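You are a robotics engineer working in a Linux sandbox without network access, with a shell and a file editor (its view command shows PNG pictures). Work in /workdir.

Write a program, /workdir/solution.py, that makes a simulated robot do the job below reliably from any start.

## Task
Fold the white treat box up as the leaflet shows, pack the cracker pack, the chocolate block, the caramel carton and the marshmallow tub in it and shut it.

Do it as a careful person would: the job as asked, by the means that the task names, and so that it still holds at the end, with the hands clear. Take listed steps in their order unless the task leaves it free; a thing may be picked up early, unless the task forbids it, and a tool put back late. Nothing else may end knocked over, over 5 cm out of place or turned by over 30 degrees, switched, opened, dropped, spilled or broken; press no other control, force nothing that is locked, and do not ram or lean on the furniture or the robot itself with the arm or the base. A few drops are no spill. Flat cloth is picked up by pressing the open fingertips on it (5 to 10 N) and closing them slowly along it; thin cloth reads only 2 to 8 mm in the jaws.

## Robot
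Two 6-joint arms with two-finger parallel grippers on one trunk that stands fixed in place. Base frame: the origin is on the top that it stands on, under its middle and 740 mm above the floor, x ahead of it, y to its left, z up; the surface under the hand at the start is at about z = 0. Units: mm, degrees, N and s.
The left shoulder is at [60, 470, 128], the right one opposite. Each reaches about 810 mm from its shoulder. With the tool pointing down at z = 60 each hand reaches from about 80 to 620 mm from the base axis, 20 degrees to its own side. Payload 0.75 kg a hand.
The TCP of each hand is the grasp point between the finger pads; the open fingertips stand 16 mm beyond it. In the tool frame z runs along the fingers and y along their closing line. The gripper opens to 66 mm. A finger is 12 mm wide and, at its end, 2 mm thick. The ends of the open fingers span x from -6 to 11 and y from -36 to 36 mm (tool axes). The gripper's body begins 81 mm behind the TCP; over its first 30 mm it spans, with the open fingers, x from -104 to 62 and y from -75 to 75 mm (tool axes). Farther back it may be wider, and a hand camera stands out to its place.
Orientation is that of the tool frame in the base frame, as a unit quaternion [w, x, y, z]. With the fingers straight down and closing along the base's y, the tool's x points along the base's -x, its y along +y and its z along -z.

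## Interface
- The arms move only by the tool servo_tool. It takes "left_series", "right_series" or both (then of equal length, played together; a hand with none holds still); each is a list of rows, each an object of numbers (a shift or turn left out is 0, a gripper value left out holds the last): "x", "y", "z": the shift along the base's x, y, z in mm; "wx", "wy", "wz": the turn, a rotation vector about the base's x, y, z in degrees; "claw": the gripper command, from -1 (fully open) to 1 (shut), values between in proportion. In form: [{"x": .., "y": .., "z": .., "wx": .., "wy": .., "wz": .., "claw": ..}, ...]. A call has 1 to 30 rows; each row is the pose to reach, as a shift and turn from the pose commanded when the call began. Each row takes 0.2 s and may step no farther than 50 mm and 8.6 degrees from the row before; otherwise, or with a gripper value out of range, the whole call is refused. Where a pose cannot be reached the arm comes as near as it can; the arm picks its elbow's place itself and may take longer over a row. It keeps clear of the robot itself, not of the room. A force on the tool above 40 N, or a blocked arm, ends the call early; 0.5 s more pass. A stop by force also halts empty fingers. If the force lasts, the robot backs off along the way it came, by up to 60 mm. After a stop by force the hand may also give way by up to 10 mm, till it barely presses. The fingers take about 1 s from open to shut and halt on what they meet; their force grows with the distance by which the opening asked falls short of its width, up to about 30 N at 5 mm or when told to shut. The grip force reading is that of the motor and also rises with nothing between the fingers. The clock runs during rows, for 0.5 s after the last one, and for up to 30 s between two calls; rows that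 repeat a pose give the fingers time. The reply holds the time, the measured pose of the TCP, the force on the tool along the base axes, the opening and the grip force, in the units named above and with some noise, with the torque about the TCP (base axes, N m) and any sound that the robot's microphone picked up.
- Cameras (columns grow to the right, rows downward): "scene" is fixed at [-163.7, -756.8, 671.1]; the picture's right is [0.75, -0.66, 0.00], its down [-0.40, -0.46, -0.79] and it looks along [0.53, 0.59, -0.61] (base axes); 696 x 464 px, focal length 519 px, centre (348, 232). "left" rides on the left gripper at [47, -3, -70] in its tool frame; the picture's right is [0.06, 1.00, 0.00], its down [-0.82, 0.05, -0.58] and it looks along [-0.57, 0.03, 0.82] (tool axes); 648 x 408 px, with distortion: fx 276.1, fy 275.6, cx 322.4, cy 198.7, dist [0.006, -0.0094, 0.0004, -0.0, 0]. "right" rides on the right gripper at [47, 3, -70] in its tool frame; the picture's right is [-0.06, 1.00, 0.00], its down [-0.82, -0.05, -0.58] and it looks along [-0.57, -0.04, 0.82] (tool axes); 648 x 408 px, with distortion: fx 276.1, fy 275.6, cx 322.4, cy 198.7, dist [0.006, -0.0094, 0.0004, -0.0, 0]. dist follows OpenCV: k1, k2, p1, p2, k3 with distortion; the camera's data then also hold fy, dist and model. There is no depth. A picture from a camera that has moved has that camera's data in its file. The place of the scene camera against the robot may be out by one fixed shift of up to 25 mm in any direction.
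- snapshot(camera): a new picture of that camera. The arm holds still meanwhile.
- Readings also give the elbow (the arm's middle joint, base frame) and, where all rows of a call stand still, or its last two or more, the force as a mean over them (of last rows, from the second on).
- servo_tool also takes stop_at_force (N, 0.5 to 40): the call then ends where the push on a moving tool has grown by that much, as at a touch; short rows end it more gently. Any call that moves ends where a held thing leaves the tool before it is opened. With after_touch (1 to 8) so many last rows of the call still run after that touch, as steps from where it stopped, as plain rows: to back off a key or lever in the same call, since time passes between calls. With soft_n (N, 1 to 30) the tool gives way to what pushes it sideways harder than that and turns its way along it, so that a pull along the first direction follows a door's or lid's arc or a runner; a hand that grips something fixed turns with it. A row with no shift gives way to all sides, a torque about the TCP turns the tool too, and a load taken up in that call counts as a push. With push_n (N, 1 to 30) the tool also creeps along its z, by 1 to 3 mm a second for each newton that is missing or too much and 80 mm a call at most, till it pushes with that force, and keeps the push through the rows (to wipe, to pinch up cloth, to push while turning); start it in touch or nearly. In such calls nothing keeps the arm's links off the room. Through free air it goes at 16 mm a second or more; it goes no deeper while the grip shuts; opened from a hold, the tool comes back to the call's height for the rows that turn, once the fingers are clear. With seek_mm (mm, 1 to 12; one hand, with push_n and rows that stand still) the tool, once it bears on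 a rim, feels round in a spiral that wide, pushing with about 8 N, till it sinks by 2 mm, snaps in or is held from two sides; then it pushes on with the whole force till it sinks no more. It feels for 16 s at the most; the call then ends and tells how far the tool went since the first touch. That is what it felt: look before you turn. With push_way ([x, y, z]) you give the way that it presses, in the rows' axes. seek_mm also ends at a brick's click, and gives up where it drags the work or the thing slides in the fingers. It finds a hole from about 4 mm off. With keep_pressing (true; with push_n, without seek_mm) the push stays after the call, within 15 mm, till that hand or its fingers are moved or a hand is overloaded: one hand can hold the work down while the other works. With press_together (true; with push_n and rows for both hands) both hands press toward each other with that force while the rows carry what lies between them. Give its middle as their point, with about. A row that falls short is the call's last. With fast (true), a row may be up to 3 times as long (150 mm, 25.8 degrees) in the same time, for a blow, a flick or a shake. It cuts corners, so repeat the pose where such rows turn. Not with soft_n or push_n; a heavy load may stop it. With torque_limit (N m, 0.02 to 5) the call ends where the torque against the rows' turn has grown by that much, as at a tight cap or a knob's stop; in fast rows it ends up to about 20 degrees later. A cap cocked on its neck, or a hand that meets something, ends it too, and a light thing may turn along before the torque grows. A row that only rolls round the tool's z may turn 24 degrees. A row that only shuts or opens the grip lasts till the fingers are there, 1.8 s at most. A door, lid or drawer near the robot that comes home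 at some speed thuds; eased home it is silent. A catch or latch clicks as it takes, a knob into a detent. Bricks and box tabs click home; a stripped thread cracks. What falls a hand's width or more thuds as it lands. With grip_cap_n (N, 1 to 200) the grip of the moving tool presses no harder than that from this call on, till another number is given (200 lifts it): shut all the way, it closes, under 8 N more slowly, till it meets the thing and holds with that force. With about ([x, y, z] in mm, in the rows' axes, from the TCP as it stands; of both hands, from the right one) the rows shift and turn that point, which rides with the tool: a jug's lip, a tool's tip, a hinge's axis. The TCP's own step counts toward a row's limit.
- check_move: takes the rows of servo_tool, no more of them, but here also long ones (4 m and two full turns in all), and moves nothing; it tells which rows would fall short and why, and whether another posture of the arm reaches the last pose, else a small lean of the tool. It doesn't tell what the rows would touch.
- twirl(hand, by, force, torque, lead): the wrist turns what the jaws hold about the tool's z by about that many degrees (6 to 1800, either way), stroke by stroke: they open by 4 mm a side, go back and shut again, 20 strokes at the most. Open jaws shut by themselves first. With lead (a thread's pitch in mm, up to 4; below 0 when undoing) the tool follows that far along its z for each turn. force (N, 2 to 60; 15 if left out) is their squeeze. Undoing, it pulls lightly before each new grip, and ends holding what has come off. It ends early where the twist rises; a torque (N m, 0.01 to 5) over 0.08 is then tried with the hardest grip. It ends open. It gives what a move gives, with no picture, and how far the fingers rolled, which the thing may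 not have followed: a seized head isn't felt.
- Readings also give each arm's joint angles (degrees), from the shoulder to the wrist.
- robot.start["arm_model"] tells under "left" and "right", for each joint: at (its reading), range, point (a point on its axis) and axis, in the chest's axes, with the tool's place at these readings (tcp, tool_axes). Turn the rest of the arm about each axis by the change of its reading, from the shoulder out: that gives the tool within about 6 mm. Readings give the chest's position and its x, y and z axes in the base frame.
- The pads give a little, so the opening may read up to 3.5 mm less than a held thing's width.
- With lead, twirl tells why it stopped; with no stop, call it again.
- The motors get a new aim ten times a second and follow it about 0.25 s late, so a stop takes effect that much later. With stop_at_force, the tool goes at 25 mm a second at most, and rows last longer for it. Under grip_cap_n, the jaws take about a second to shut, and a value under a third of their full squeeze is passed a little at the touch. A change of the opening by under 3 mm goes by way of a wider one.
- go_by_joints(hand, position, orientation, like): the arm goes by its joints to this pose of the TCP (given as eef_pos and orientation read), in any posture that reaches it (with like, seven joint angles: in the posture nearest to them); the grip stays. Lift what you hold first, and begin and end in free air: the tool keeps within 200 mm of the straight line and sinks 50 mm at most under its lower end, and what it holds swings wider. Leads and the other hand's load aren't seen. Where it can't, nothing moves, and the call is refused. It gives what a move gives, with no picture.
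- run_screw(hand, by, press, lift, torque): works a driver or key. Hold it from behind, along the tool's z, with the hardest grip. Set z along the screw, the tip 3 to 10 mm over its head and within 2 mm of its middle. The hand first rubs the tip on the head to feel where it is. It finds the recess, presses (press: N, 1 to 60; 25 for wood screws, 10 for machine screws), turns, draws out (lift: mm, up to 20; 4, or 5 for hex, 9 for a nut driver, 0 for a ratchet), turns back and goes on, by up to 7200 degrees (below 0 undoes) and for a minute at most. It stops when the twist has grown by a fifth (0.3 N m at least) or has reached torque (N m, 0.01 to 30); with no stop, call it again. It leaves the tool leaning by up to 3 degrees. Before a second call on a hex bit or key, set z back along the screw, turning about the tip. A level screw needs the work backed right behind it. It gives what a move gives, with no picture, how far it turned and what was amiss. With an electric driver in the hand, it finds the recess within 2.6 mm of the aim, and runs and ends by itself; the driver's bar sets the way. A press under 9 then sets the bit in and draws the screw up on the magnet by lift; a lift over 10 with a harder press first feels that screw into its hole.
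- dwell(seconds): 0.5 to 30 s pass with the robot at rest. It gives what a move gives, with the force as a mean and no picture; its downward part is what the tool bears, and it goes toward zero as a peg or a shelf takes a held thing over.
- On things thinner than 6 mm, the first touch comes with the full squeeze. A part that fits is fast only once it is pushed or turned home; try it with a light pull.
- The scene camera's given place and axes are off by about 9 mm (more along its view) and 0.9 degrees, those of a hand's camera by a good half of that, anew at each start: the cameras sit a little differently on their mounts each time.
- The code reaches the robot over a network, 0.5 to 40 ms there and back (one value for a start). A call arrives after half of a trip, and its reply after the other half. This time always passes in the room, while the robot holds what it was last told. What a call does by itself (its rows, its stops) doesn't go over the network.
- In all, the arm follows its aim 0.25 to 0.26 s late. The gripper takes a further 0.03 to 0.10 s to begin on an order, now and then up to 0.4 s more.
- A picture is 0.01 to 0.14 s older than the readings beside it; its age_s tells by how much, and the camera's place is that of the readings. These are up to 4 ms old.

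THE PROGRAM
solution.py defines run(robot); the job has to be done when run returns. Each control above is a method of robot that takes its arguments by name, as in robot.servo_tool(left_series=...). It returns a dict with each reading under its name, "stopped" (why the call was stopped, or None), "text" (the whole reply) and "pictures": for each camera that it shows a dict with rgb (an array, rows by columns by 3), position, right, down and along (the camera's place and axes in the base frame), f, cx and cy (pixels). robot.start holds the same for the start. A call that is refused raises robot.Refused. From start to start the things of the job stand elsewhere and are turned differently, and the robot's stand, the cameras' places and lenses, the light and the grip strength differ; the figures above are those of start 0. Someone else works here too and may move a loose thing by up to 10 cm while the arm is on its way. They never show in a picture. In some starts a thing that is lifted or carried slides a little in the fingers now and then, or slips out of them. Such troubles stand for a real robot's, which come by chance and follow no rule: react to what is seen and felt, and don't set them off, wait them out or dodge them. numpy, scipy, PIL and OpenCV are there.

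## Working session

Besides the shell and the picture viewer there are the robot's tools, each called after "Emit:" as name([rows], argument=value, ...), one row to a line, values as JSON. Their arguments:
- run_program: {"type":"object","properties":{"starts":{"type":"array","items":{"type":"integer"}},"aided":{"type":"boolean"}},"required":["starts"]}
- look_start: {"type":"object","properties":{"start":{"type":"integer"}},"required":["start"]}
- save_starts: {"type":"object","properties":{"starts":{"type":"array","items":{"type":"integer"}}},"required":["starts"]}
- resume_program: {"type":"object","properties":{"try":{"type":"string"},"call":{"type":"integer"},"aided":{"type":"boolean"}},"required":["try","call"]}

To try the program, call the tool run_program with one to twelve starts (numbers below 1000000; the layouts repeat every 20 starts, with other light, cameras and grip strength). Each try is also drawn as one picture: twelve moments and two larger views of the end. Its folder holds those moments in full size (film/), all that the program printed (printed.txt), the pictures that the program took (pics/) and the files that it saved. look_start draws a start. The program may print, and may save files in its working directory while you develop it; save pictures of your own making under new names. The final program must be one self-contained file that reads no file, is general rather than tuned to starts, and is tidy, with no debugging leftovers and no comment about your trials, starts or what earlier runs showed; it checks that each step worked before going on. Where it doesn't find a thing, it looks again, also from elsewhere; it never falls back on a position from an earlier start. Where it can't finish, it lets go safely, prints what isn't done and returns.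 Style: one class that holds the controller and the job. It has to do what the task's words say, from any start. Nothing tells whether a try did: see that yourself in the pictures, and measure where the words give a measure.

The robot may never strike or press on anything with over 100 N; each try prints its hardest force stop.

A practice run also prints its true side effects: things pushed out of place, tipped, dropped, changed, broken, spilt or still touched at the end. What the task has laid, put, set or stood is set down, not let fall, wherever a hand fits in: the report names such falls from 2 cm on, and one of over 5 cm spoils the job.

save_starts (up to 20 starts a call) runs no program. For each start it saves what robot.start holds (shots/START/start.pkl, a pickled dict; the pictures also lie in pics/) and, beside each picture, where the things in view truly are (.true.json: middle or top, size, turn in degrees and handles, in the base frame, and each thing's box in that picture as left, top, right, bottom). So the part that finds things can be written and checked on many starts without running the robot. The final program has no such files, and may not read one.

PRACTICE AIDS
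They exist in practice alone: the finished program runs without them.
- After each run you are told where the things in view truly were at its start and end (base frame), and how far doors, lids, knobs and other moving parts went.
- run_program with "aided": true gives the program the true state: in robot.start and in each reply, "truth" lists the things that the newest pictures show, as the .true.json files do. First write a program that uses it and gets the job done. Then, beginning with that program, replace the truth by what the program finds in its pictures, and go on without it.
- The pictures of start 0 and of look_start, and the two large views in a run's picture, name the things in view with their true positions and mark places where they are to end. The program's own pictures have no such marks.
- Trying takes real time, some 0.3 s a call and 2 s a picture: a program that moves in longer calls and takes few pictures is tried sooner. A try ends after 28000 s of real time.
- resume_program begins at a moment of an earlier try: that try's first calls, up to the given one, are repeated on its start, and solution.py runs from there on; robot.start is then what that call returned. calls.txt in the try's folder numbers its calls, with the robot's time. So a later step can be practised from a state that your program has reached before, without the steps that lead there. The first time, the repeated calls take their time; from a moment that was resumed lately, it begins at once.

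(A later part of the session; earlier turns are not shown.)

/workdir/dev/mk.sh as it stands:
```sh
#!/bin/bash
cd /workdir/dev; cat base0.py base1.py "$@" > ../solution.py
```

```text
truly, at the start (base frame, mm): white treat box middle [268.0, -225.0, 2.0], turned 159.0 degrees; cracker pack middle [148.0, 14.0, 15.0], turned 56.0 degrees; white treat box inside top [267.0, -227.0, 3.0], turned 159.0 degrees; chocolate block middle [424.0, 17.0, 10.0], turned -103.0 degrees; caramel carton middle [378.0, 173.0, 15.0], turned 74.0 degrees; marshmallow tub middle [520.0, 128.0, 18.0], turned 55.0 degrees; white treat box left side middle [375.0, -267.0, 2.0], turned to 0.0 degrees (shut 90.0, open 0.0); box leaflet middle [592.0, -226.0, 133.0], turned -90.0 degrees; white treat box left front ear middle [420.0, -153.0, 2.0], turned to -0.0 degrees (shut 90.0, open 0.0); white treat box inner wall middle [331.0, -62.0, 2.0], turned to 0.0 degrees (shut 90.0, open 0.0); white treat box left back ear middle [331.0, -379.0, 2.0], turned to 0.0 degrees (shut 90.0, open 0.0); white treat box wall top middle [322.0, -87.0, 2.0], turned to -0.0 degrees (shut 90.0, open 0.0); white treat box front wall middle [312.0, -113.0, 2.0], turned to -0.0 degrees (shut 90.0, open 0.0); white treat box right front ear middle [205.0, -69.0, 2.0], turned to -0.0 degrees (shut 90.0, open 0.0); white treat box back wall middle [224.0, -338.0, 2.0], turned to -0.0 degrees (shut 90.0, open 0.0); white treat box left lid wing middle [279.0, -487.0, 2.0], turned to 0.0 degrees (shut 90.0, open 0.0)
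truly, at the end (base frame, mm): white treat box middle [268.0, -225.0, 2.0], turned 159.0 degrees; cracker pack middle [148.0, 14.0, 15.0], turned 56.0 degrees; white treat box inside top [267.0, -227.0, 3.0], turned 159.0 degrees; chocolate block middle [424.0, 17.0, 10.0], turned -103.0 degrees; caramel carton middle [378.0, 173.0, 15.0], turned 74.0 degrees; marshmallow tub middle [520.0, 128.0, 18.0], turned 55.0 degrees; palm crown middle [230.0, 340.0, 13.0], turned -90.0 degrees; white treat box back wall middle [224.0, -338.0, 2.0], turned to -0.0 degrees (shut 90.0, open 0.0); small trunk ring middle [210.0, 445.0, 8.0], turned -90.0 degrees; white treat box left back ear middle [331.0, -379.0, 2.0], turned to 0.0 degrees (shut 90.0, open 0.0); medium trunk ring middle [290.0, 445.0, 8.0], turned -90.0 degrees; white treat box lid middle [181.0, -445.0, 2.0], turned to 0.0 degrees (shut 90.0, open 0.0); white treat box right back ear middle [116.0, -295.0, 2.0], turned to 0.0 degrees (shut 90.0, open 0.0); white treat box left side middle [375.0, -267.0, 2.0], turned to 0.0 degrees (shut 90.0, open 0.0); coconut collar middle [350.0, 340.0, 15.0], turned -90.0 degrees; white treat box left lid wing middle [279.0, -487.0, 2.0], turned to 0.0 degrees (shut 90.0, open 0.0)
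truly, parts that move: white treat box left side turns from 90 (shut) to 0 (open) degrees: 0 at the start, 0 to 0 on the way, 0 at the end; white treat box left front ear turns from 90 (shut) to 0 (open) degrees: -0 at the start, -0 to -0 on the way, -0 at the end; white treat box inner wall turns from 90 (shut) to 0 (open) degrees: 0 at the start, 0 to 0 on the way, 0 at the end; white treat box left back ear turns from 90 (shut) to 0 (open) degrees: 0 at the start, 0 to 0 on the way, 0 at the end; white treat box wall top turns from 90 (shut) to 0 (open) degrees: -0 at the start, -0 to -0 on the way, -0 at the end; white treat box front wall turns from 90 (shut) to 0 (open) degrees: -0 at the start, -0 to -0 on the way, -0 at the end; white treat box right front ear turns from 90 (shut) to 0 (open) degrees: -0 at the start, -0 to -0 on the way, -0 at the end; white treat box back wall turns from 90 (shut) to 0 (open) degrees: -0 at the start, -0 to -0 on the way, -0 at the end

start 107: the program ran to its end; ended at 141 s after 66 calls; force stops 0; side effects: none; picture: runs/048_start107/film.png
truly, at the start (base frame, mm): white treat box middle [239.0, -193.0, 2.0], turned 167.0 degrees; cracker pack middle [493.0, 166.0, 15.0], turned 114.0 degrees; white treat box inside top [239.0, -195.0, 3.0], turned 167.0 degrees; chocolate block middle [345.0, 208.0, 10.0], turned -172.0 degrees; caramel carton middle [394.0, 36.0, 15.0], turned -178.0 degrees; marshmallow tub middle [220.0, 194.0, 18.0], turned -21.0 degrees; white treat box left side middle [352.0, -219.0, 2.0], turned to 0.0 degrees (shut 90.0, open 0.0); white treat box left front ear middle [379.0, -100.0, 2.0], turned to -0.0 degrees (shut 90.0, open 0.0); box leaflet middle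 [584.0, -186.0, 133.0], turned -88.0 degrees; white treat box front wall middle [266.0, -76.0, 2.0], turned to -0.0 degrees (shut 90.0, open 0.0); white treat box wall top middle [272.0, -49.0, 2.0], turned to -0.0 degrees (shut 90.0, open 0.0); white treat box left back ear middle [324.0, -337.0, 2.0], turned to 0.0 degrees (shut 90.0, open 0.0); white treat box inner wall middle [278.0, -23.0, 2.0], turned to 0.0 degrees (shut 90.0, open 0.0); white treat box back wall middle [212.0, -311.0, 2.0], turned to -0.0 degrees (shut 90.0, open 0.0); coconut collar middle [350.0, 390.0, 15.0], turned -90.0 degrees; white treat box right side middle [126.0, -167.0, 2.0], turned to 0.0 degrees (shut 90.0, open 0.0)
truly, at the end (base frame, mm): white treat box middle [239.0, -193.0, 2.0], turned 167.0 degrees; cracker pack middle [493.0, 166.0, 15.0], turned 114.0 degrees; white treat box inside top [239.0, -195.0, 3.0], turned 167.0 degrees; chocolate block middle [345.0, 208.0, 10.0], turned -172.0 degrees; caramel carton middle [394.0, 36.0, 15.0], turned -178.0 degrees; marshmallow tub middle [220.0, 194.0, 18.0], turned -21.0 degrees; palm crown middle [230.0, 390.0, 13.0], turned -90.0 degrees; white treat box back wall middle [212.0, -311.0, 2.0], turned to -0.0 degrees (shut 90.0, open 0.0); white treat box left back ear middle [324.0, -337.0, 2.0], turned to 0.0 degrees (shut 90.0, open 0.0); white treat box lid middle [186.0, -424.0, 2.0], turned to 0.0 degrees (shut 90.0, open 0.0); small trunk ring middle [210.0, 495.0, 8.0], turned -90.0 degrees; white treat box left lid wing middle [288.0, -451.0, 2.0], turned to 0.0 degrees (shut 90.0, open 0.0); coconut collar middle [350.0, 390.0, 15.0], turned -90.0 degrees; white treat box left side middle [352.0, -219.0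, 2.0], turned to 0.0 degrees (shut 90.0, open 0.0); white treat box right back ear middle [99.0, -285.0, 2.0], turned to 0.0 degrees (shut 90.0, open 0.0); medium trunk ring middle [290.0, 495.0, 8.0], turned -90.0 degrees
truly, parts that move: white treat box left side turns from 90 (shut) to 0 (open) degrees: 0 at the start, 0 to 0 on the way, 0 at the end; white treat box left front ear turns from 90 (shut) to 0 (open) degrees: -0 at the start, -0 to -0 on the way, -0 at the end; white treat box front wall turns from 90 (shut) to 0 (open) degrees: -0 at the start, -0 to -0 on the way, -0 at the end; white treat box wall top turns from 90 (shut) to 0 (open) degrees: -0 at the start, -0 to -0 on the way, -0 at the end; white treat box left back ear turns from 90 (shut) to 0 (open) degrees: 0 at the start, 0 to 0 on the way, 0 at the end; white treat box inner wall turns from 90 (shut) to 0 (open) degrees: 0 at the start, 0 to 0 on the way, 0 at the end; white treat box back wall turns from 90 (shut) to 0 (open) degrees: -0 at the start, -0 to -0 on the way, -0 at the end; white treat box right side turns from 90 (shut) to 0 (open) degrees: 0 at the start, 0 to 0 on the way, 0 at the end

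start 108: the program ran to its end; ended at 133 s after 66 calls; force stops 0; side effects: none; picture: runs/048_start108/film.png
truly, at the start (base frame, mm): white treat box middle [236.0, -295.0, 2.0], turned 151.0 degrees; cracker pack middle [85.0, -80.0, 15.0], turned -73.0 degrees; white treat box inside top [235.0, -296.0, 3.0], turned 151.0 degrees; chocolate block middle [109.0, 115.0, 10.0], turned -125.0 degrees; caramel carton middle [377.0, 129.0, 15.0], turned -163.0 degrees; marshmallow tub middle [244.0, 28.0, 18.0], turned -115.0 degrees; small coconut middle [410.0, 431.0, 21.0], turned -90.0 degrees; small coconut middle [410.0, 379.0, 21.0], turned -90.0 degrees; large trunk ring middle [325.0, 480.0, 8.0], turned -90.0 degrees; coconut holder middle [410.0, 405.0, 7.0], turned -90.0 degrees; white treat box left side middle [337.0, -351.0, 2.0], turned to 0.0 degrees (shut 90.0, open 0.0); palm leaflet middle [547.0, 620.0, 133.0], turned -90.0 degrees; large trunk ring middle [325.0, 395.0, 8.0], turned -90.0 degrees; top shoot middle [410.0, 327.0, 29.0], turned -90.0 degrees; box leaflet middle [546.0, -262.0, 133.0], turned -90.0 degrees; white treat box left back ear middle [279.0, -456.0, 2.0], turned to 0.0 degrees (shut 90.0, open 0.0)
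truly, at the end (base frame, mm): white treat box middle [236.0, -295.0, 2.0], turned 151.0 degrees; cracker pack middle [85.0, -80.0, 15.0], turned -73.0 degrees; white treat box inside top [235.0, -296.0, 3.0], turned 151.0 degrees; chocolate block middle [109.0, 115.0, 10.0], turned -125.0 degrees; caramel carton middle [377.0, 129.0, 15.0], turned -163.0 degrees; marshmallow tub middle [244.0, 28.0, 18.0], turned -115.0 degrees; palm crown middle [180.0, 290.0, 13.0], turned -90.0 degrees; small trunk ring middle [160.0, 395.0, 8.0], turned -90.0 degrees; medium trunk ring middle [240.0, 395.0, 8.0], turned -90.0 degrees; coconut collar middle [300.0, 290.0, 15.0], turned -90.0 degrees; white treat box left side middle [337.0, -351.0, 2.0], turned to 0.0 degrees (shut 90.0, open 0.0); white treat box back wall middle [178.0, -400.0, 2.0], turned to -0.0 degrees (shut 90.0, open 0.0); small trunk ring middle [160.0, 480.0, 8.0], turned -90.0 degrees; medium trunk ring middle [240.0, 480.0, 8.0], turned -90.0 degrees; large trunk ring middle [325.0, 395.0, 8.0], turned -90.0 degrees; white treat box left back ear middle [279.0, -456.0, 2.0], turned to 0.0 degrees (shut 90.0, open 0.0)
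truly, parts that move: white treat box left side turns from 90 (shut) to 0 (open) degrees: 0 at the start, 0 to 0 on the way, 0 at the end; white treat box left back ear turns from 90 (shut) to 0 (open) degrees: 0 at the start, 0 to 0 on the way, 0 at the end; white treat box back wall turns from 90 (shut) to 0 (open) degrees: -0 at the start, -0 to -0 on the way, -0 at the end; white treat box right side turns from 90 (shut) to 0 (open) degrees: 0 at the start, 0 to 0 on the way, 0 at the end; white treat box right back ear turns from 90 (shut) to 0 (open) degrees: 0 at the start, 0 to 0 on the way, 0 at the end; white treat box front wall turns from 90 (shut) to 0 (open) degrees: -0 at the start, -0 to -0 on the way, -0 at the end; white treat box wall top turns from 90 (shut) to 0 (open) degrees: -0 at the start, -0 to -0 on the way, -0 at the end; white treat box inner wall turns from 90 (shut) to 0 (open) degrees: 0 at the start, 0 to 0 on the way, 0 at the end

start 109: the program ran to its end; ended at 139 s after 66 calls; force stops 0; side effects: none; picture: runs/048_start109/film.png
truly, at the start (base frame, mm): white treat box middle [224.0, -224.0, 2.0], turned -171.0 degrees; cracker pack middle [206.0, 66.0, 15.0], turned -91.0 degrees; white treat box inside top [224.0, -226.0, 3.0], turned -171.0 degrees; chocolate block middle [360.0, -8.0, 10.0], turned 139.0 degrees; caramel carton middle [190.0, 169.0, 15.0], turned -56.0 degrees; marshmallow tub middle [458.0, 34.0, 18.0], turned -50.0 degrees; white treat box left front ear middle [318.0, -85.0, 2.0], turned to -0.0 degrees (shut 90.0, open 0.0); box leaflet middle [539.0, -232.0, 133.0], turned -88.0 degrees; white treat box left back ear middle [357.0, -324.0, 2.0], turned to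 0.0 degrees (shut 90.0, open 0.0); white treat box left side middle [338.0, -206.0, 2.0], turned to 0.0 degrees (shut 90.0, open 0.0); white treat box inner wall middle [196.0, -51.0, 2.0], turned to 0.0 degrees (shut 90.0, open 0.0); white treat box wall top middle [200.0, -78.0, 2.0], turned to -0.0 degrees (shut 90.0, open 0.0); white treat box back wall middle [243.0, -343.0, 2.0], turned to -0.0 degrees (shut 90.0, open 0.0); white treat box front wall middle [204.0, -105.0, 2.0], turned to -0.0 degrees (shut 90.0, open 0.0); white treat box left lid wing middle [366.0, -444.0, 2.0], turned to 0.0 degrees (shut 90.0, open 0.0); coconut collar middle [300.0, 290.0, 15.0], turned -90.0 degrees
truly, at the end (base frame, mm): white treat box middle [224.0, -224.0, 2.0], turned -171.0 degrees; cracker pack middle [206.0, 66.0, 15.0], turned -91.0 degrees; white treat box inside top [224.0, -226.0, 3.0], turned -171.0 degrees; chocolate block middle [360.0, -8.0, 10.0], turned 139.0 degrees; caramel carton middle [190.0, 169.0, 15.0], turned -56.0 degrees; marshmallow tub middle [458.0, 34.0, 18.0], turned -50.0 degrees; palm crown middle [180.0, 290.0, 13.0], turned -90.0 degrees; small trunk ring middle [160.0, 395.0, 8.0], turned -90.0 degrees; medium trunk ring middle [240.0, 395.0, 8.0], turned -90.0 degrees; white treat box back wall middle [243.0, -343.0, 2.0], turned to -0.0 degrees (shut 90.0, open 0.0); coconut collar middle [300.0, 290.0, 15.0], turned -90.0 degrees; small trunk ring middle [160.0, 480.0, 8.0], turned -90.0 degrees; white treat box left back ear middle [357.0, -324.0, 2.0], turned to 0.0 degrees (shut 90.0, open 0.0); white treat box right back ear middle [129.0, -361.0, 2.0], turned to 0.0 degrees (shut 90.0, open 0.0); medium trunk ring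 middle [240.0, 480.0, 8.0], turned -90.0 degrees; large trunk ring middle [325.0, 395.0, 8.0], turned -90.0 degrees
truly, parts that move: white treat box left front ear turns from 90 (shut) to 0 (open) degrees: -0 at the start, -0 to -0 on the way, -0 at the end; white treat box left back ear turns from 90 (shut) to 0 (open) degrees: 0 at the start, 0 to 0 on the way, 0 at the end; white treat box left side turns from 90 (shut) to 0 (open) degrees: 0 at the start, 0 to 0 on the way, 0 at the end; white treat box inner wall turns from 90 (shut) to 0 (open) degrees: 0 at the start, 0 to 0 on the way, 0 at the end; white treat box wall top turns from 90 (shut) to 0 (open) degrees: -0 at the start, -0 to -0 on the way, -0 at the end; white treat box back wall turns from 90 (shut) to 0 (open) degrees: -0 at the start, -0 to -0 on the way, -0 at the end; white treat box front wall turns from 90 (shut) to 0 (open) degrees: -0 at the start, -0 to -0 on the way, -0 at the end; white treat box left lid wing turns from 90 (shut) to 0 (open) degrees: 0 at the start, 0 to 0 on the way, 0 at the end

start 113: the program ran to its end; ended at 137 s after 66 calls; force stops 0; side effects: none; picture: runs/048_start113/film.png
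truly, at the start (base frame, mm): white treat box middle [212.0, -245.0, 2.0], turned 144.0 degrees; cracker pack middle [200.0, 189.0, 15.0], turned 137.0 degrees; white treat box inside top [211.0, -247.0, 3.0], turned 144.0 degrees; chocolate block middle [56.0, 149.0, 10.0], turned 86.0 degrees; caramel carton middle [145.0, 29.0, 15.0], turned -91.0 degrees; marshmallow tub middle [336.0, 42.0, 18.0], turned -37.0 degrees; box leaflet middle [536.0, -223.0, 133.0], turned -86.0 degrees; white treat box inner wall middle [316.0, -104.0, 2.0], turned to 0.0 degrees (shut 90.0, open 0.0); white treat box left side middle [305.0, -314.0, 2.0], turned to 0.0 degrees (shut 90.0, open 0.0); white treat box wall top middle [300.0, -126.0, 2.0], turned to -0.0 degrees (shut 90.0, open 0.0); white treat box left front ear middle [378.0, -215.0, 2.0], turned to -0.0 degrees (shut 90.0, open 0.0); white treat box front wall middle [284.0, -148.0, 2.0], turned to -0.0 degrees (shut 90.0, open 0.0); white treat box right front ear middle [191.0, -78.0, 2.0], turned to -0.0 degrees (shut 90.0, open 0.0); white treat box left back ear middle [234.0, -410.0, 2.0], turned to 0.0 degrees (shut 90.0, open 0.0); white treat box back wall middle [141.0, -343.0, 2.0], turned to -0.0 degrees (shut 90.0, open 0.0); coconut collar middle [300.0, 340.0, 15.0], turned -90.0 degrees
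truly, at the end (base frame, mm): white treat box middle [212.0, -245.0, 2.0], turned 144.0 degrees; cracker pack middle [200.0, 189.0, 15.0], turned 137.0 degrees; white treat box inside top [211.0, -247.0, 3.0], turned 144.0 degrees; chocolate block middle [56.0, 149.0, 10.0], turned 86.0 degrees; caramel carton middle [145.0, 29.0, 15.0], turned -91.0 degrees; marshmallow tub middle [336.0, 42.0, 18.0], turned -37.0 degrees; palm crown middle [180.0, 340.0, 13.0], turned -90.0 degrees; white treat box left side middle [305.0, -314.0, 2.0], turned to 0.0 degrees (shut 90.0, open 0.0); small trunk ring middle [160.0, 445.0, 8.0], turned -90.0 degrees; coconut collar middle [300.0, 340.0, 15.0], turned -90.0 degrees; white treat box left back ear middle [234.0, -410.0, 2.0], turned to 0.0 degrees (shut 90.0, open 0.0); medium trunk ring middle [240.0, 445.0, 8.0], turned -90.0 degrees; white treat box back wall middle [141.0, -343.0, 2.0], turned to -0.0 degrees (shut 90.0, open 0.0); large trunk ring middle [325.0, 445.0, 8.0], turned -90.0 degrees; white treat box left front ear middle [378.0, -215.0, 2.0], turned to -0.0 degrees (shut 90.0, open 0.0); small trunk ring middle [160.0, 530.0, 8.0], turned -90.0 degrees
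truly, parts that move: white treat box inner wall turns from 90 (shut) to 0 (open) degrees: 0 at the start, 0 to 0 on the way, 0 at the end; white treat box left side turns from 90 (shut) to 0 (open) degrees: 0 at the start, 0 to 0 on the way, 0 at the end; white treat box wall top turns from 90 (shut) to 0 (open) degrees: -0 at the start, -0 to -0 on the way, -0 at the end; white treat box left front ear turns from 90 (shut) to 0 (open) degrees: -0 at the start, -0 to -0 on the way, -0 at the end; white treat box front wall turns from 90 (shut) to 0 (open) degrees: -0 at the start, -0 to -0 on the way, -0 at the end; white treat box right front ear turns from 90 (shut) to 0 (open) degrees: -0 at the start, -0 to -0 on the way, -0 at the end; white treat box left back ear turns from 90 (shut) to 0 (open) degrees: 0 at the start, 0 to 0 on the way, 0 at the end; white treat box back wall turns from 90 (shut) to 0 (open) degrees: -0 at the start, -0 to -0 on the way, -0 at the end

start 114: the program ran to its end; ended at 143 s after 66 calls; force stops 0; side effects: none; picture: runs/048_start114/film.png
truly, at the start (base frame, mm): white treat box middle [300.0, -170.0, 2.0], turned 145.0 degrees; cracker pack middle [188.0, 26.0, 15.0], turned -46.0 degrees; white treat box inside top [299.0, -171.0, 3.0], turned 145.0 degrees; chocolate block middle [356.0, 96.0, 10.0], turned -133.0 degrees; caramel carton middle [194.0, 218.0, 15.0], turned 3.0 degrees; marshmallow tub middle [499.0, 60.0, 18.0], turned -171.0 degrees; white treat box left side middle [395.0, -236.0, 2.0], turned to 0.0 degrees (shut 90.0, open 0.0); white treat box left front ear middle [465.0, -136.0, 2.0], turned to -0.0 degrees (shut 90.0, open 0.0); white treat box front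 wall middle [370.0, -71.0, 2.0], turned to -0.0 degrees (shut 90.0, open 0.0); white treat box wall top middle [386.0, -49.0, 2.0], turned to -0.0 degrees (shut 90.0, open 0.0); box leaflet middle [594.0, -227.0, 133.0], turned -93.0 degrees; white treat box inner wall middle [401.0, -27.0, 2.0], turned to 0.0 degrees (shut 90.0, open 0.0); white treat box left back ear middle [325.0, -334.0, 2.0], turned to 0.0 degrees (shut 90.0, open 0.0); white treat box back wall middle [231.0, -268.0, 2.0], turned to -0.0 degrees (shut 90.0, open 0.0); white treat box right side middle [206.0, -103.0, 2.0], turned to 0.0 degrees (shut 90.0, open 0.0); white treat box right front ear middle [277.0, -3.0, 2.0], turned to -0.0 degrees (shut 90.0, open 0.0)
truly, at the end (base frame, mm): white treat box middle [300.0, -170.0, 2.0], turned 145.0 degrees; cracker pack middle [188.0, 26.0, 15.0], turned -46.0 degrees; white treat box inside top [299.0, -171.0, 3.0], turned 145.0 degrees; chocolate block middle [356.0, 96.0, 10.0], turned -133.0 degrees; caramel carton middle [194.0, 218.0, 15.0], turned 3.0 degrees; marshmallow tub middle [499.0, 60.0, 18.0], turned -171.0 degrees; palm crown middle [230.0, 390.0, 13.0], turned -90.0 degrees; white treat box back wall middle [231.0, -268.0, 2.0], turned to -0.0 degrees (shut 90.0, open 0.0); white treat box left back ear middle [325.0, -334.0, 2.0], turned to 0.0 degrees (shut 90.0, open 0.0); white treat box left lid wing middle [249.0, -426.0, 2.0], turned to 0.0 degrees (shut 90.0, open 0.0); white treat box lid middle [164.0, -363.0, 2.0], turned to 0.0 degrees (shut 90.0, open 0.0); small trunk ring middle [210.0, 495.0, 8.0], turned -90.0 degrees; coconut collar middle [350.0, 390.0, 15.0], turned -90.0 degrees; white treat box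 left side middle [395.0, -236.0, 2.0], turned to 0.0 degrees (shut 90.0, open 0.0); medium trunk ring middle [290.0, 495.0, 8.0], turned -90.0 degrees; white treat box right back ear middle [137.0, -201.0, 2.0], turned to 0.0 degrees (shut 90.0, open 0.0)
truly, parts that move: white treat box left side turns from 90 (shut) to 0 (open) degrees: 0 at the start, 0 to 0 on the way, 0 at the end; white treat box left front ear turns from 90 (shut) to 0 (open) degrees: -0 at the start, -0 to -0 on the way, -0 at the end; white treat box front wall turns from 90 (shut) to 0 (open) degrees: -0 at the start, -0 to -0 on the way, -0 at the end; white treat box wall top turns from 90 (shut) to 0 (open) degrees: -0 at the start, -0 to -0 on the way, -0 at the end; white treat box inner wall turns from 90 (shut) to 0 (open) degrees: 0 at the start, 0 to 0 on the way, 0 at the end; white treat box left back ear turns from 90 (shut) to 0 (open) degrees: 0 at the start, 0 to 0 on the way, 0 at the end; white treat box back wall turns from 90 (shut) to 0 (open) degrees: -0 at the start, -0 to -0 on the way, -0 at the end; white treat box right side turns from 90 (shut) to 0 (open) degrees: 0 at the start, 0 to 0 on the way, 0 at the end
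```

```bash
cd /workdir/runs; for d in 048_*; do echo $d $(cat $d/out.txt); done
```

```text
048_start100 49 cal True [9, 9] 18 rough [ 320.6 -186.1 3. ] box [ 323.7 -201.3 1.5] true [ 324.8 -200.2 1.9] res 0.26
048_start101 49 cal True [9, 7] 18 rough [ 157.5 -177.8 -12. ] box [ 148.5 -191. -10.6] true [ 152.9 -191. -10.1] res 0.42
048_start102 49 cal True [9, 8] 18 rough [ 230.8 -213.3 24. ] box [ 232. -216.3 23.6] true [ 234.9 -217.3 23.4] res 0.32
048_start103 49 cal True [8, 8] 18 rough [ 238.1 -312. -9. ] box [ 247.3 -322.3 -11.9] true [ 246.6 -321.4 -11.7] res 0.51
048_start104 49 cal True [7, 7] 18 rough [ 194.4 -271.1 -3. ] box [ 194. -269.2 -3. ] true [ 191.9 -269.3 -2.9] res 0.18
048_start105 49 cal True [9, 9] 18 rough [ 244.9 -146.6 21. ] box [ 262.3 -135.7 24.5] true [ 258.4 -137.8 24.1] res 0.40
048_start106 49 cal True [9, 8] 18 rough [ 275.1 -211.6 -21. ] box [ 261.9 -225.6 -21.8] true [ 267.8 -225.2 -21.6] res 0.34
048_start107 49 cal True [9, 8] 18 rough [ 237.5 -197.8 -12. ] box [ 239. -192.5 -12.3] true [ 238.9 -193.4 -13. ] res 0.42
048_start108 49 cal True [8, 8] 18 rough [ 233.1 -290.2 -27. ] box [ 237.6 -293.5 -28.5] true [ 236. -294.7 -29. ] res 0.32
048_start109 49 cal True [9, 9] 18 rough [ 237.5 -217.8 12. ] box [ 219.3 -223.4 9. ] true [ 224. -223.8 9. ] res 0.30
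048_start113 49 cal True [9, 7] 18 rough [ 229.4 -252. -36. ] box [ 210.9 -242.4 -35.7] true [ 212. -245. -36.1] res 0.46
048_start114 49 cal True [9, 8] 18 rough [ 289.4 -157. -36. ] box [ 296.2 -171.2 -34.9] true [ 300.2 -169.5 -35.1] res 0.43
```

```bash
cd /workdir/src; ls -la; cat mk.sh; cat a_head.py; cat b_arm.py
```

```text
total 68
drwxr-xr-x 2 agent agent  4096 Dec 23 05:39 .
drwxr-xr-x 9 agent agent  4096 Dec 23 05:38 ..
-rw-r--r-- 1 agent agent  4243 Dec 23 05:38 a_head.py
-rw-r--r-- 1 agent agent  9836 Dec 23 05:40 b_arm.py
-rw-r--r-- 1 agent agent 16341 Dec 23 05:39 c_see.py
-rw-r--r-- 1 agent agent  4186 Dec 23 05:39 dbg.py
-rw-r--r-- 1 agent agent  2896 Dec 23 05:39 dry.py
-rwxr-xr-x 1 agent agent    73 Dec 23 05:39 mk.sh
-rw-r--r-- 1 agent agent  1178 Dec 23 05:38 t1.py
-rw-r--r-- 1 agent agent   291 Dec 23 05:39 x1.py
#!/bin/bash
cd /workdir/src; cat [a-h]_*.py dbg.py "$@" > ../solution.py
"""Folds the white treat box, packs the four treats in it and shuts it.

Units are mm, degrees and N. A hand's pose is that of the point between its fingertips.
The box frame lies under the middle of the box's floor, y toward the front wall, z up.
"""
from itertools import product
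from types import SimpleNamespace

import cv2
import numpy as np
from scipy.optimize import least_squares
from scipy.spatial.transform import Rotation


def vec(*values):
    return np.array(values, float)


def sin(angle):
    return np.sin(np.radians(angle))


def cos(angle):
    return np.cos(np.radians(angle))


def atan2(y, x):
    return np.degrees(np.arctan2(y, x))


def norm(v):
    return np.linalg.norm(v, axis=-1)


def wrap(angle, period=360):
    return (angle + period / 2) % period - period / 2


def rot(x=0., y=0., z=0.):
    """Matrix of a rotation vector."""
    return cv2.Rodrigues(np.radians(vec(x, y, z)))[0]


def rotvec(matrix):
    return np.degrees(Rotation.from_matrix(matrix).as_rotvec())


def ray(angle):
    """Direction in the box's y-z plane: 0 is to the front, 90 is up."""
    return vec(0, cos(angle), sin(angle))


def placed(pose, points):
    """Points of a thing that stands at (x, y, yaw), in the base frame."""
    return np.asarray(points, float) @ rot(z=pose[2]).T + (pose[0], pose[1], 0)


def mirrored(half):
    return half + [(-x, y) for x, y in half[::-1]]


# The arms. Their soft joints give way by SAG and COMPLIANCE (degrees per N m) and FRICTION.
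LEFT, RIGHT = HANDS = "left", "right"
SIDE = {LEFT: -1, RIGHT: 1}
SHOULDER = {LEFT: vec(60, 470, 128), RIGHT: vec(60, -470, 128)}
UPPER_ARM, FOREARM, HAND, FINGERTIP = vec(59.55, 0, 300), 300, 199.75, 16
JOINT_LOW, JOINT_HIGH = vec(-172, -101, 14, -172, -102, -172), vec(172, 67, 175, 172, 123, 172)
SAG = vec(0, -.145, -.12, -.5, -.25, 0)
FRICTION = vec(.05, .75, .38, .14, .28, .25)
COMPLIANCE = vec(.43, .24, .22, .6, .3, 2)
OPEN = 66
UP, NO_FORCE = vec(0, 0, 1), vec(0, 0, 0)
DOWN = np.diag([-1., 1, -1])
ACROSS = {hand: rot(z=90 * SIDE[hand]) @ DOWN for hand in HANDS}
FINGER = np.array([(-2, 32, 17), (12, 32, 17), (12, 37, 17), (-17, 32, -45), (21, 60, -45)])
GRIPPER = np.array([*product((-6, 11), (-36, 36), (0,)), *product((-15, 20), (-58, 58), (-60,)),
                    *product((-30, 30), (-75, 0, 75), (-95, -130)),
                    *product((-110, 70), (-25, 25), (-85, -140)),
                    *product((-35, 35), (-35, 35), (-215,))], float)

# The card: for each panel its parent, a point of its crease, the way out from it, its outline.
CARD = 3
PANELS = {
    "floor": (None, None, None, mirrored([(91.5, -96.6), (91.5, 96.5)])),
    "front wall": ("floor", (0, 96.5), (0, 1), mirrored([(92.5, 96.5), (92.5, 144.4)])),
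    "wall top": ("front wall", (0, 144.4), (0, 1), mirrored([(88.4, 144.4), (88.4, 151.3)])),
    "inner wall": ("wall top", (0, 151.3), (0, 1), mirrored(
        [(88.4, 151.3), (85.7, 197.3), (67.5, 197.3), (65.3, 200.2), (34.7, 200.2),
         (32.5, 197.3)])),
    "back wall": ("floor", (0, -96.6), (0, -1), mirrored([(91.4, -144.4), (91.4, -96.6)])),
    "lid": ("back wall", (0, -144.4), (0, -1), mirrored([(87.6, -327), (87.6, -144.4)])),
    "flap": ("lid", (0, -327), (0, -1), mirrored([(71, -368.2), (82.9, -327)])),
}
HANDED_PANELS = {
    "side": ("floor", (91.5, 0), (1, 0), [(91.5, -94), (139.3, -94), (139.3, 94), (91.5, 94)]),
    "front ear": ("{} side", (91.5, 93.3), (0, 1),
                  [(94.4, 94), (137.3, 94), (137.2, 133), (127.4, 153), (94.4, 153)]),
    "back ear": ("{} side", (91.5, -93.3), (0, -1),
                 [(94.4, -148.5), (127.6, -148.5), (137.3, -128.5), (137.3, -94), (94.4, -94)]),
    "wing": ("lid", (87.6, -235), (1, 0),
             [(87.6, -321.5), (127, -305.7), (127, -194), (119, -178.5), (111, -166.5),
              (102, -156.5), (94, -152), (87.6, -151)]),
}
FLANK = {"far": 1, "near": -1}
PANELS.update({
    f"{flank} {name}": (parent.format(flank), (s * at[0], at[1]), (s * out[0], out[1]),
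                        [(s * x, y) for x, y in outline[::s]])
    for flank, s in FLANK.items() for name, (parent, at, out, outline) in HANDED_PANELS.items()})
SLOTS = [(s * x, 89.75) for s in (1, -1) for x in (38, 46, 54, 62)]
WALL, LID = 47.9, 182.6


class TreatBoxJob:
    """Drives the two arms and does the job."""

    def __init__(self, robot):
        self.robot = robot
        self.reading = robot.start
        self.heard = ""
        self.offsets = {hand: np.zeros(12) for hand in HANDS}
        self.mount, self.command, self.goal, self.drift = {}, {}, {}, {}
        for hand in HANDS:
            picture = robot.start["pictures"][hand]
            tip, axes = self.forward(hand, self.joints(hand))[:2]
            lens = np.column_stack([picture[key] for key in ("right", "down", "along")])
            self.mount[hand] = (picture["position"] - tip) @ axes, rot(*rotvec(axes.T @ lens))
            self.rebase(hand)
        self.rim, self.card_map = self.sample_card()
        self.angles = dict.fromkeys(PANELS, 0.)
        self.box = None
        self.sightings, self.blank_poses = [], []
        self.treats, self.packed = {}, []

    # ------------------------------------------------------------------ arm model

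    @staticmethod
    def forward(hand, q):
        """Fingertip point, tool axes, and each joint's place and axis."""
        s = SIDE[hand]
        upper = rot(z=s * q[0]) @ rot(y=q[1])
        fore = upper @ rot(y=q[2])
        bent = fore @ rot(z=s * q[3]) @ rot(y=q[4])
        tool = bent @ rot(z=s * q[5])
        elbow = SHOULDER[hand] + upper @ UPPER_ARM
        wrist = elbow + FOREARM * fore[:, 2]
        places = np.array([SHOULDER[hand], SHOULDER[hand], elbow, wrist, wrist, wrist])
        axes = np.array([s * UP, upper[:, 1], upper[:, 1], s * fore[:, 2], bent[:, 1],
                         s * tool[:, 2]])
        return wrist + (HAND + FINGERTIP) * tool[:, 2], tool, places, axes

    @staticmethod
    def inverse(hand, tip, tool):
        """Joint angles of a pose; NaN beyond the arm's length."""
        wrist = tip - (HAND + FINGERTIP) * tool[:, 2] - SHOULDER[hand]
        upper, crook = norm(UPPER_ARM), atan2(UPPER_ARM[0], UPPER_ARM[2])
        bend = (wrist @ wrist - upper ** 2 - FOREARM ** 2) / (2 * upper * FOREARM)
        if abs(bend) > 1:
            return np.full(6, np.nan)
        bend = np.degrees(np.arccos(bend))
        swing = atan2(wrist[1], wrist[0])
        lift = (atan2(norm(wrist[:2]), wrist[2])
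                - atan2(FOREARM * sin(bend), upper + FOREARM * cos(bend)))
        m = (rot(z=swing) @ rot(y=lift + bend)).T @ tool
        s = SIDE[hand]
        return vec(s * swing, lift - crook, bend + crook, s * atan2(m[1, 2], m[0, 2]),
                   atan2(norm(m[:2, 2]), m[2, 2]), s * atan2(m[2, 1], -m[2, 0]))

    def reachable(self, hand, tip, tool, margin=0):
        q = self.inverse(hand, tip, tool)
        return bool(np.all((q > JOINT_LOW + margin) & (q < JOINT_HIGH - margin)))

    def give(self, hand, q, force=NO_FORCE):
        """How far the joints give way under the arm's weight and a push of the fingertips."""
        tip, tool, places, axes = self.forward(hand, q)
        weight = np.zeros(6)
        for joints, mass, centre in ((2, .8, places[1:3].mean(0)), (4, .74, places[2:4].mean(0)),
                                     (5, .9, places[3] + 80 * tool[:, 2])):
            weight[:joints] -= 9.81e-3 * mass * np.cross(axes, centre - places)[:joints, 2]
        return SAG * weight + COMPLIANCE * (np.cross(axes, tip - places) @ force) / 1000

    def joints(self, hand):
        tool = Rotation.from_quat(np.roll(self.reading[hand + "_orientation"], -1)).as_matrix()
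        return self.inverse(hand, self.reading[hand + "_eef_pos"] + FINGERTIP * tool[:, 2], tool)

    def pose(self, hand):
        return self.forward(hand, self.joints(hand) + self.offsets[hand][:6])[:2]

    def opening(self, hand):
        return float(self.reading[hand + "_grip_width"])

    @staticmethod
    def room(tip, tool):
        """Gap between the hand and the trunk behind it or the leaflet stand ahead of it."""
        x, y, z = (GRIPPER @ tool.T + tip).T
        trunk = np.hypot(x + .3 * z, y) - 45
        leaflet = np.maximum(430 + .7 * z - x, y - 150)
        return min(trunk.min(), leaflet.min())

    # ------------------------------------------------------------------ motion

    def rebase(self, hand):
        """Takes up the motion from where the hand has come to rest."""
        q = self.joints(hand)
        self.command[hand] = self.forward(hand, q + self.give(hand, q))[:2]
        self.goal[hand] = (*self.pose(hand), self.opening(hand), NO_FORCE)
        self.drift[hand] = np.zeros(6)

    def trim(self, hand):
        """Makes the next moves up for what the hand, in free air, now misses its goal by."""
        tip, tool = self.pose(hand)
        place, axes = self.command[hand]
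        self.command[hand] = place + tip - self.goal[hand][0], axes @ self.goal[hand][1].T @ tool

    def interpolate(self, ways, step, turn, jaw):
        """Cuts the hands' waypoints (tip, axes, opening, force; None keeps) into equal rows."""
        paths = {hand: [self.goal[hand]] for hand in ways}
        for i in range(max(map(len, ways.values()))):
            legs, rows = {}, 1
            for hand, way in ways.items():
                old = paths[hand][-1]
                new = [o if n is None else n
                       for o, n in zip(old, (*way[min(i, len(way) - 1)], None, None, None))]
                leg = new[0] - old[0], rotvec(new[1] @ old[1].T), new[2] - old[2], new[3] - old[3]
                rows = max(rows, norm(leg[0]) / step, norm(leg[1]) / turn, abs(leg[2]) / jaw,
                           norm(leg[3]) / 6)
                legs[hand] = old, leg
            for hand, (old, leg) in legs.items():
                paths[hand] += [(old[0] + f * leg[0], rot(*(f * leg[1])) @ old[1],
                                 old[2] + f * leg[2], old[3] + f * leg[3])
                                for f in np.linspace(0, 1, int(np.ceil(rows)) + 1)[1:]]
        return paths

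    def commands(self, hand, path, settle):
        """Poses to command so that the soft arm follows a path and pushes as it says."""
        last, out = self.inverse(hand, *path[0][:2]), []
        for i, (tip, tool, _, force) in enumerate(path[1:], 2):
            q = self.inverse(hand, tip, tool)
            if not self.reachable(hand, tip, tool, -3):
                raise InterruptedError(f"the {hand} hand cannot reach {tip.round()}")
            self.drift[hand] = np.clip(self.drift[hand] + (q - last) / .15, -1, 1)
            if settle and i == len(path):
                self.drift[hand] = np.zeros(6)
            last = q
            aim = q - self.offsets[hand][:6] + self.give(hand, q, force)
            out.append(self.forward(hand, aim + FRICTION * self.drift[hand])[:2])
        return out

    def row(self, hand, tip, tool, opening):
        place, axes = self.command[hand]
        shift = tip - place - FINGERTIP * (tool[:, 2] - axes[:, 2])
        values = *shift, *rotvec(tool @ axes.T), np.clip(1 - 2 * opening / OPEN, -1, 1)
        return dict(zip(("x", "y", "z", "wx", "wy", "wz", "claw"), map(float, values)))

    def move_both(self, ways, step=35, turn=6.5, jaw=14, settle=1, slippery=False, **options):
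        """Moves hands through their waypoints. A stop raises InterruptedError, but for the
        card leaving the jaws in a slippery move."""
        paths = {hand: path + path[-1:] * settle
                 for hand, path in self.interpolate(ways, step, turn, jaw).items()}
        poses = {hand: self.commands(hand, paths[hand], settle) for hand in ways}
        done, total = 0, max(map(len, poses.values()))
        while done < total:
            end = min(done + 30, total)
            series = {hand + "_series": [self.row(hand, *poses[hand][i], paths[hand][i + 1][2])
                                         for i in range(done, end)] for hand in ways}
            self.reading = self.robot.servo_tool(**series, **options)
            self.heard += str(self.reading.get("heard") or "")
            stop = self.reading["stopped"]
            for hand in ways:
                self.command[hand], self.goal[hand] = poses[hand][end - 1], paths[hand][end]
                if stop:
                    self.rebase(hand)
            if stop and not (slippery and "left the tool" in stop):
                raise InterruptedError(stop)
            rows_run = [int(word) for word in (stop or "").split() if word.isdigit()]
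            done = done + max(rows_run[0], 1) if rows_run else end

    def move(self, hand, *waypoints, **options):
        self.move_both({hand: waypoints}, **options)

    def travel(self, hand, tip, tool, opening=OPEN, force=NO_FORCE, over=110):
        """Goes up to a safe height, across, and down to a pose."""
        here, axes = self.goal[hand][:2]
        start, end = (vec(p[0], p[1], max(p[2], over)) for p in (here, tip))
        q0, q1 = self.inverse(hand, start, axes), self.inverse(hand, end, tool)
        way = [(start, None, None, NO_FORCE)]
        for f in np.linspace(0, 1, int(np.nan_to_num(abs(q1 - q0).max()) / 25) + 2)[1:-1]:
            on_arc, turned = self.forward(hand, q0 + f * (q1 - q0))[:2]
            on_line = start + f * (end - start)
            way.append((on_line if self.reachable(hand, on_line, turned, 5) else on_arc, turned))
        self.move(hand, *way, (end, tool, opening), (tip, tool, opening, force))

    def stand_by(self, hand):
        """Takes a hand out of the other one's way and view."""
        tip = vec(250, -330 * SIDE[hand], 220)
        if norm(self.goal[hand][0] - tip) > 5:
            self.travel(hand, tip, ACROSS[hand])

    def at(self, x, y, z, tool=None, opening=None, force=None):
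        """Waypoint from a pose and a force in the box frame."""
        turn = rot(z=self.box[2])
        return (placed(self.box, (x, y, z)), None if tool is None else turn @ tool, opening,
                None if force is None else turn @ vec(*force))
```

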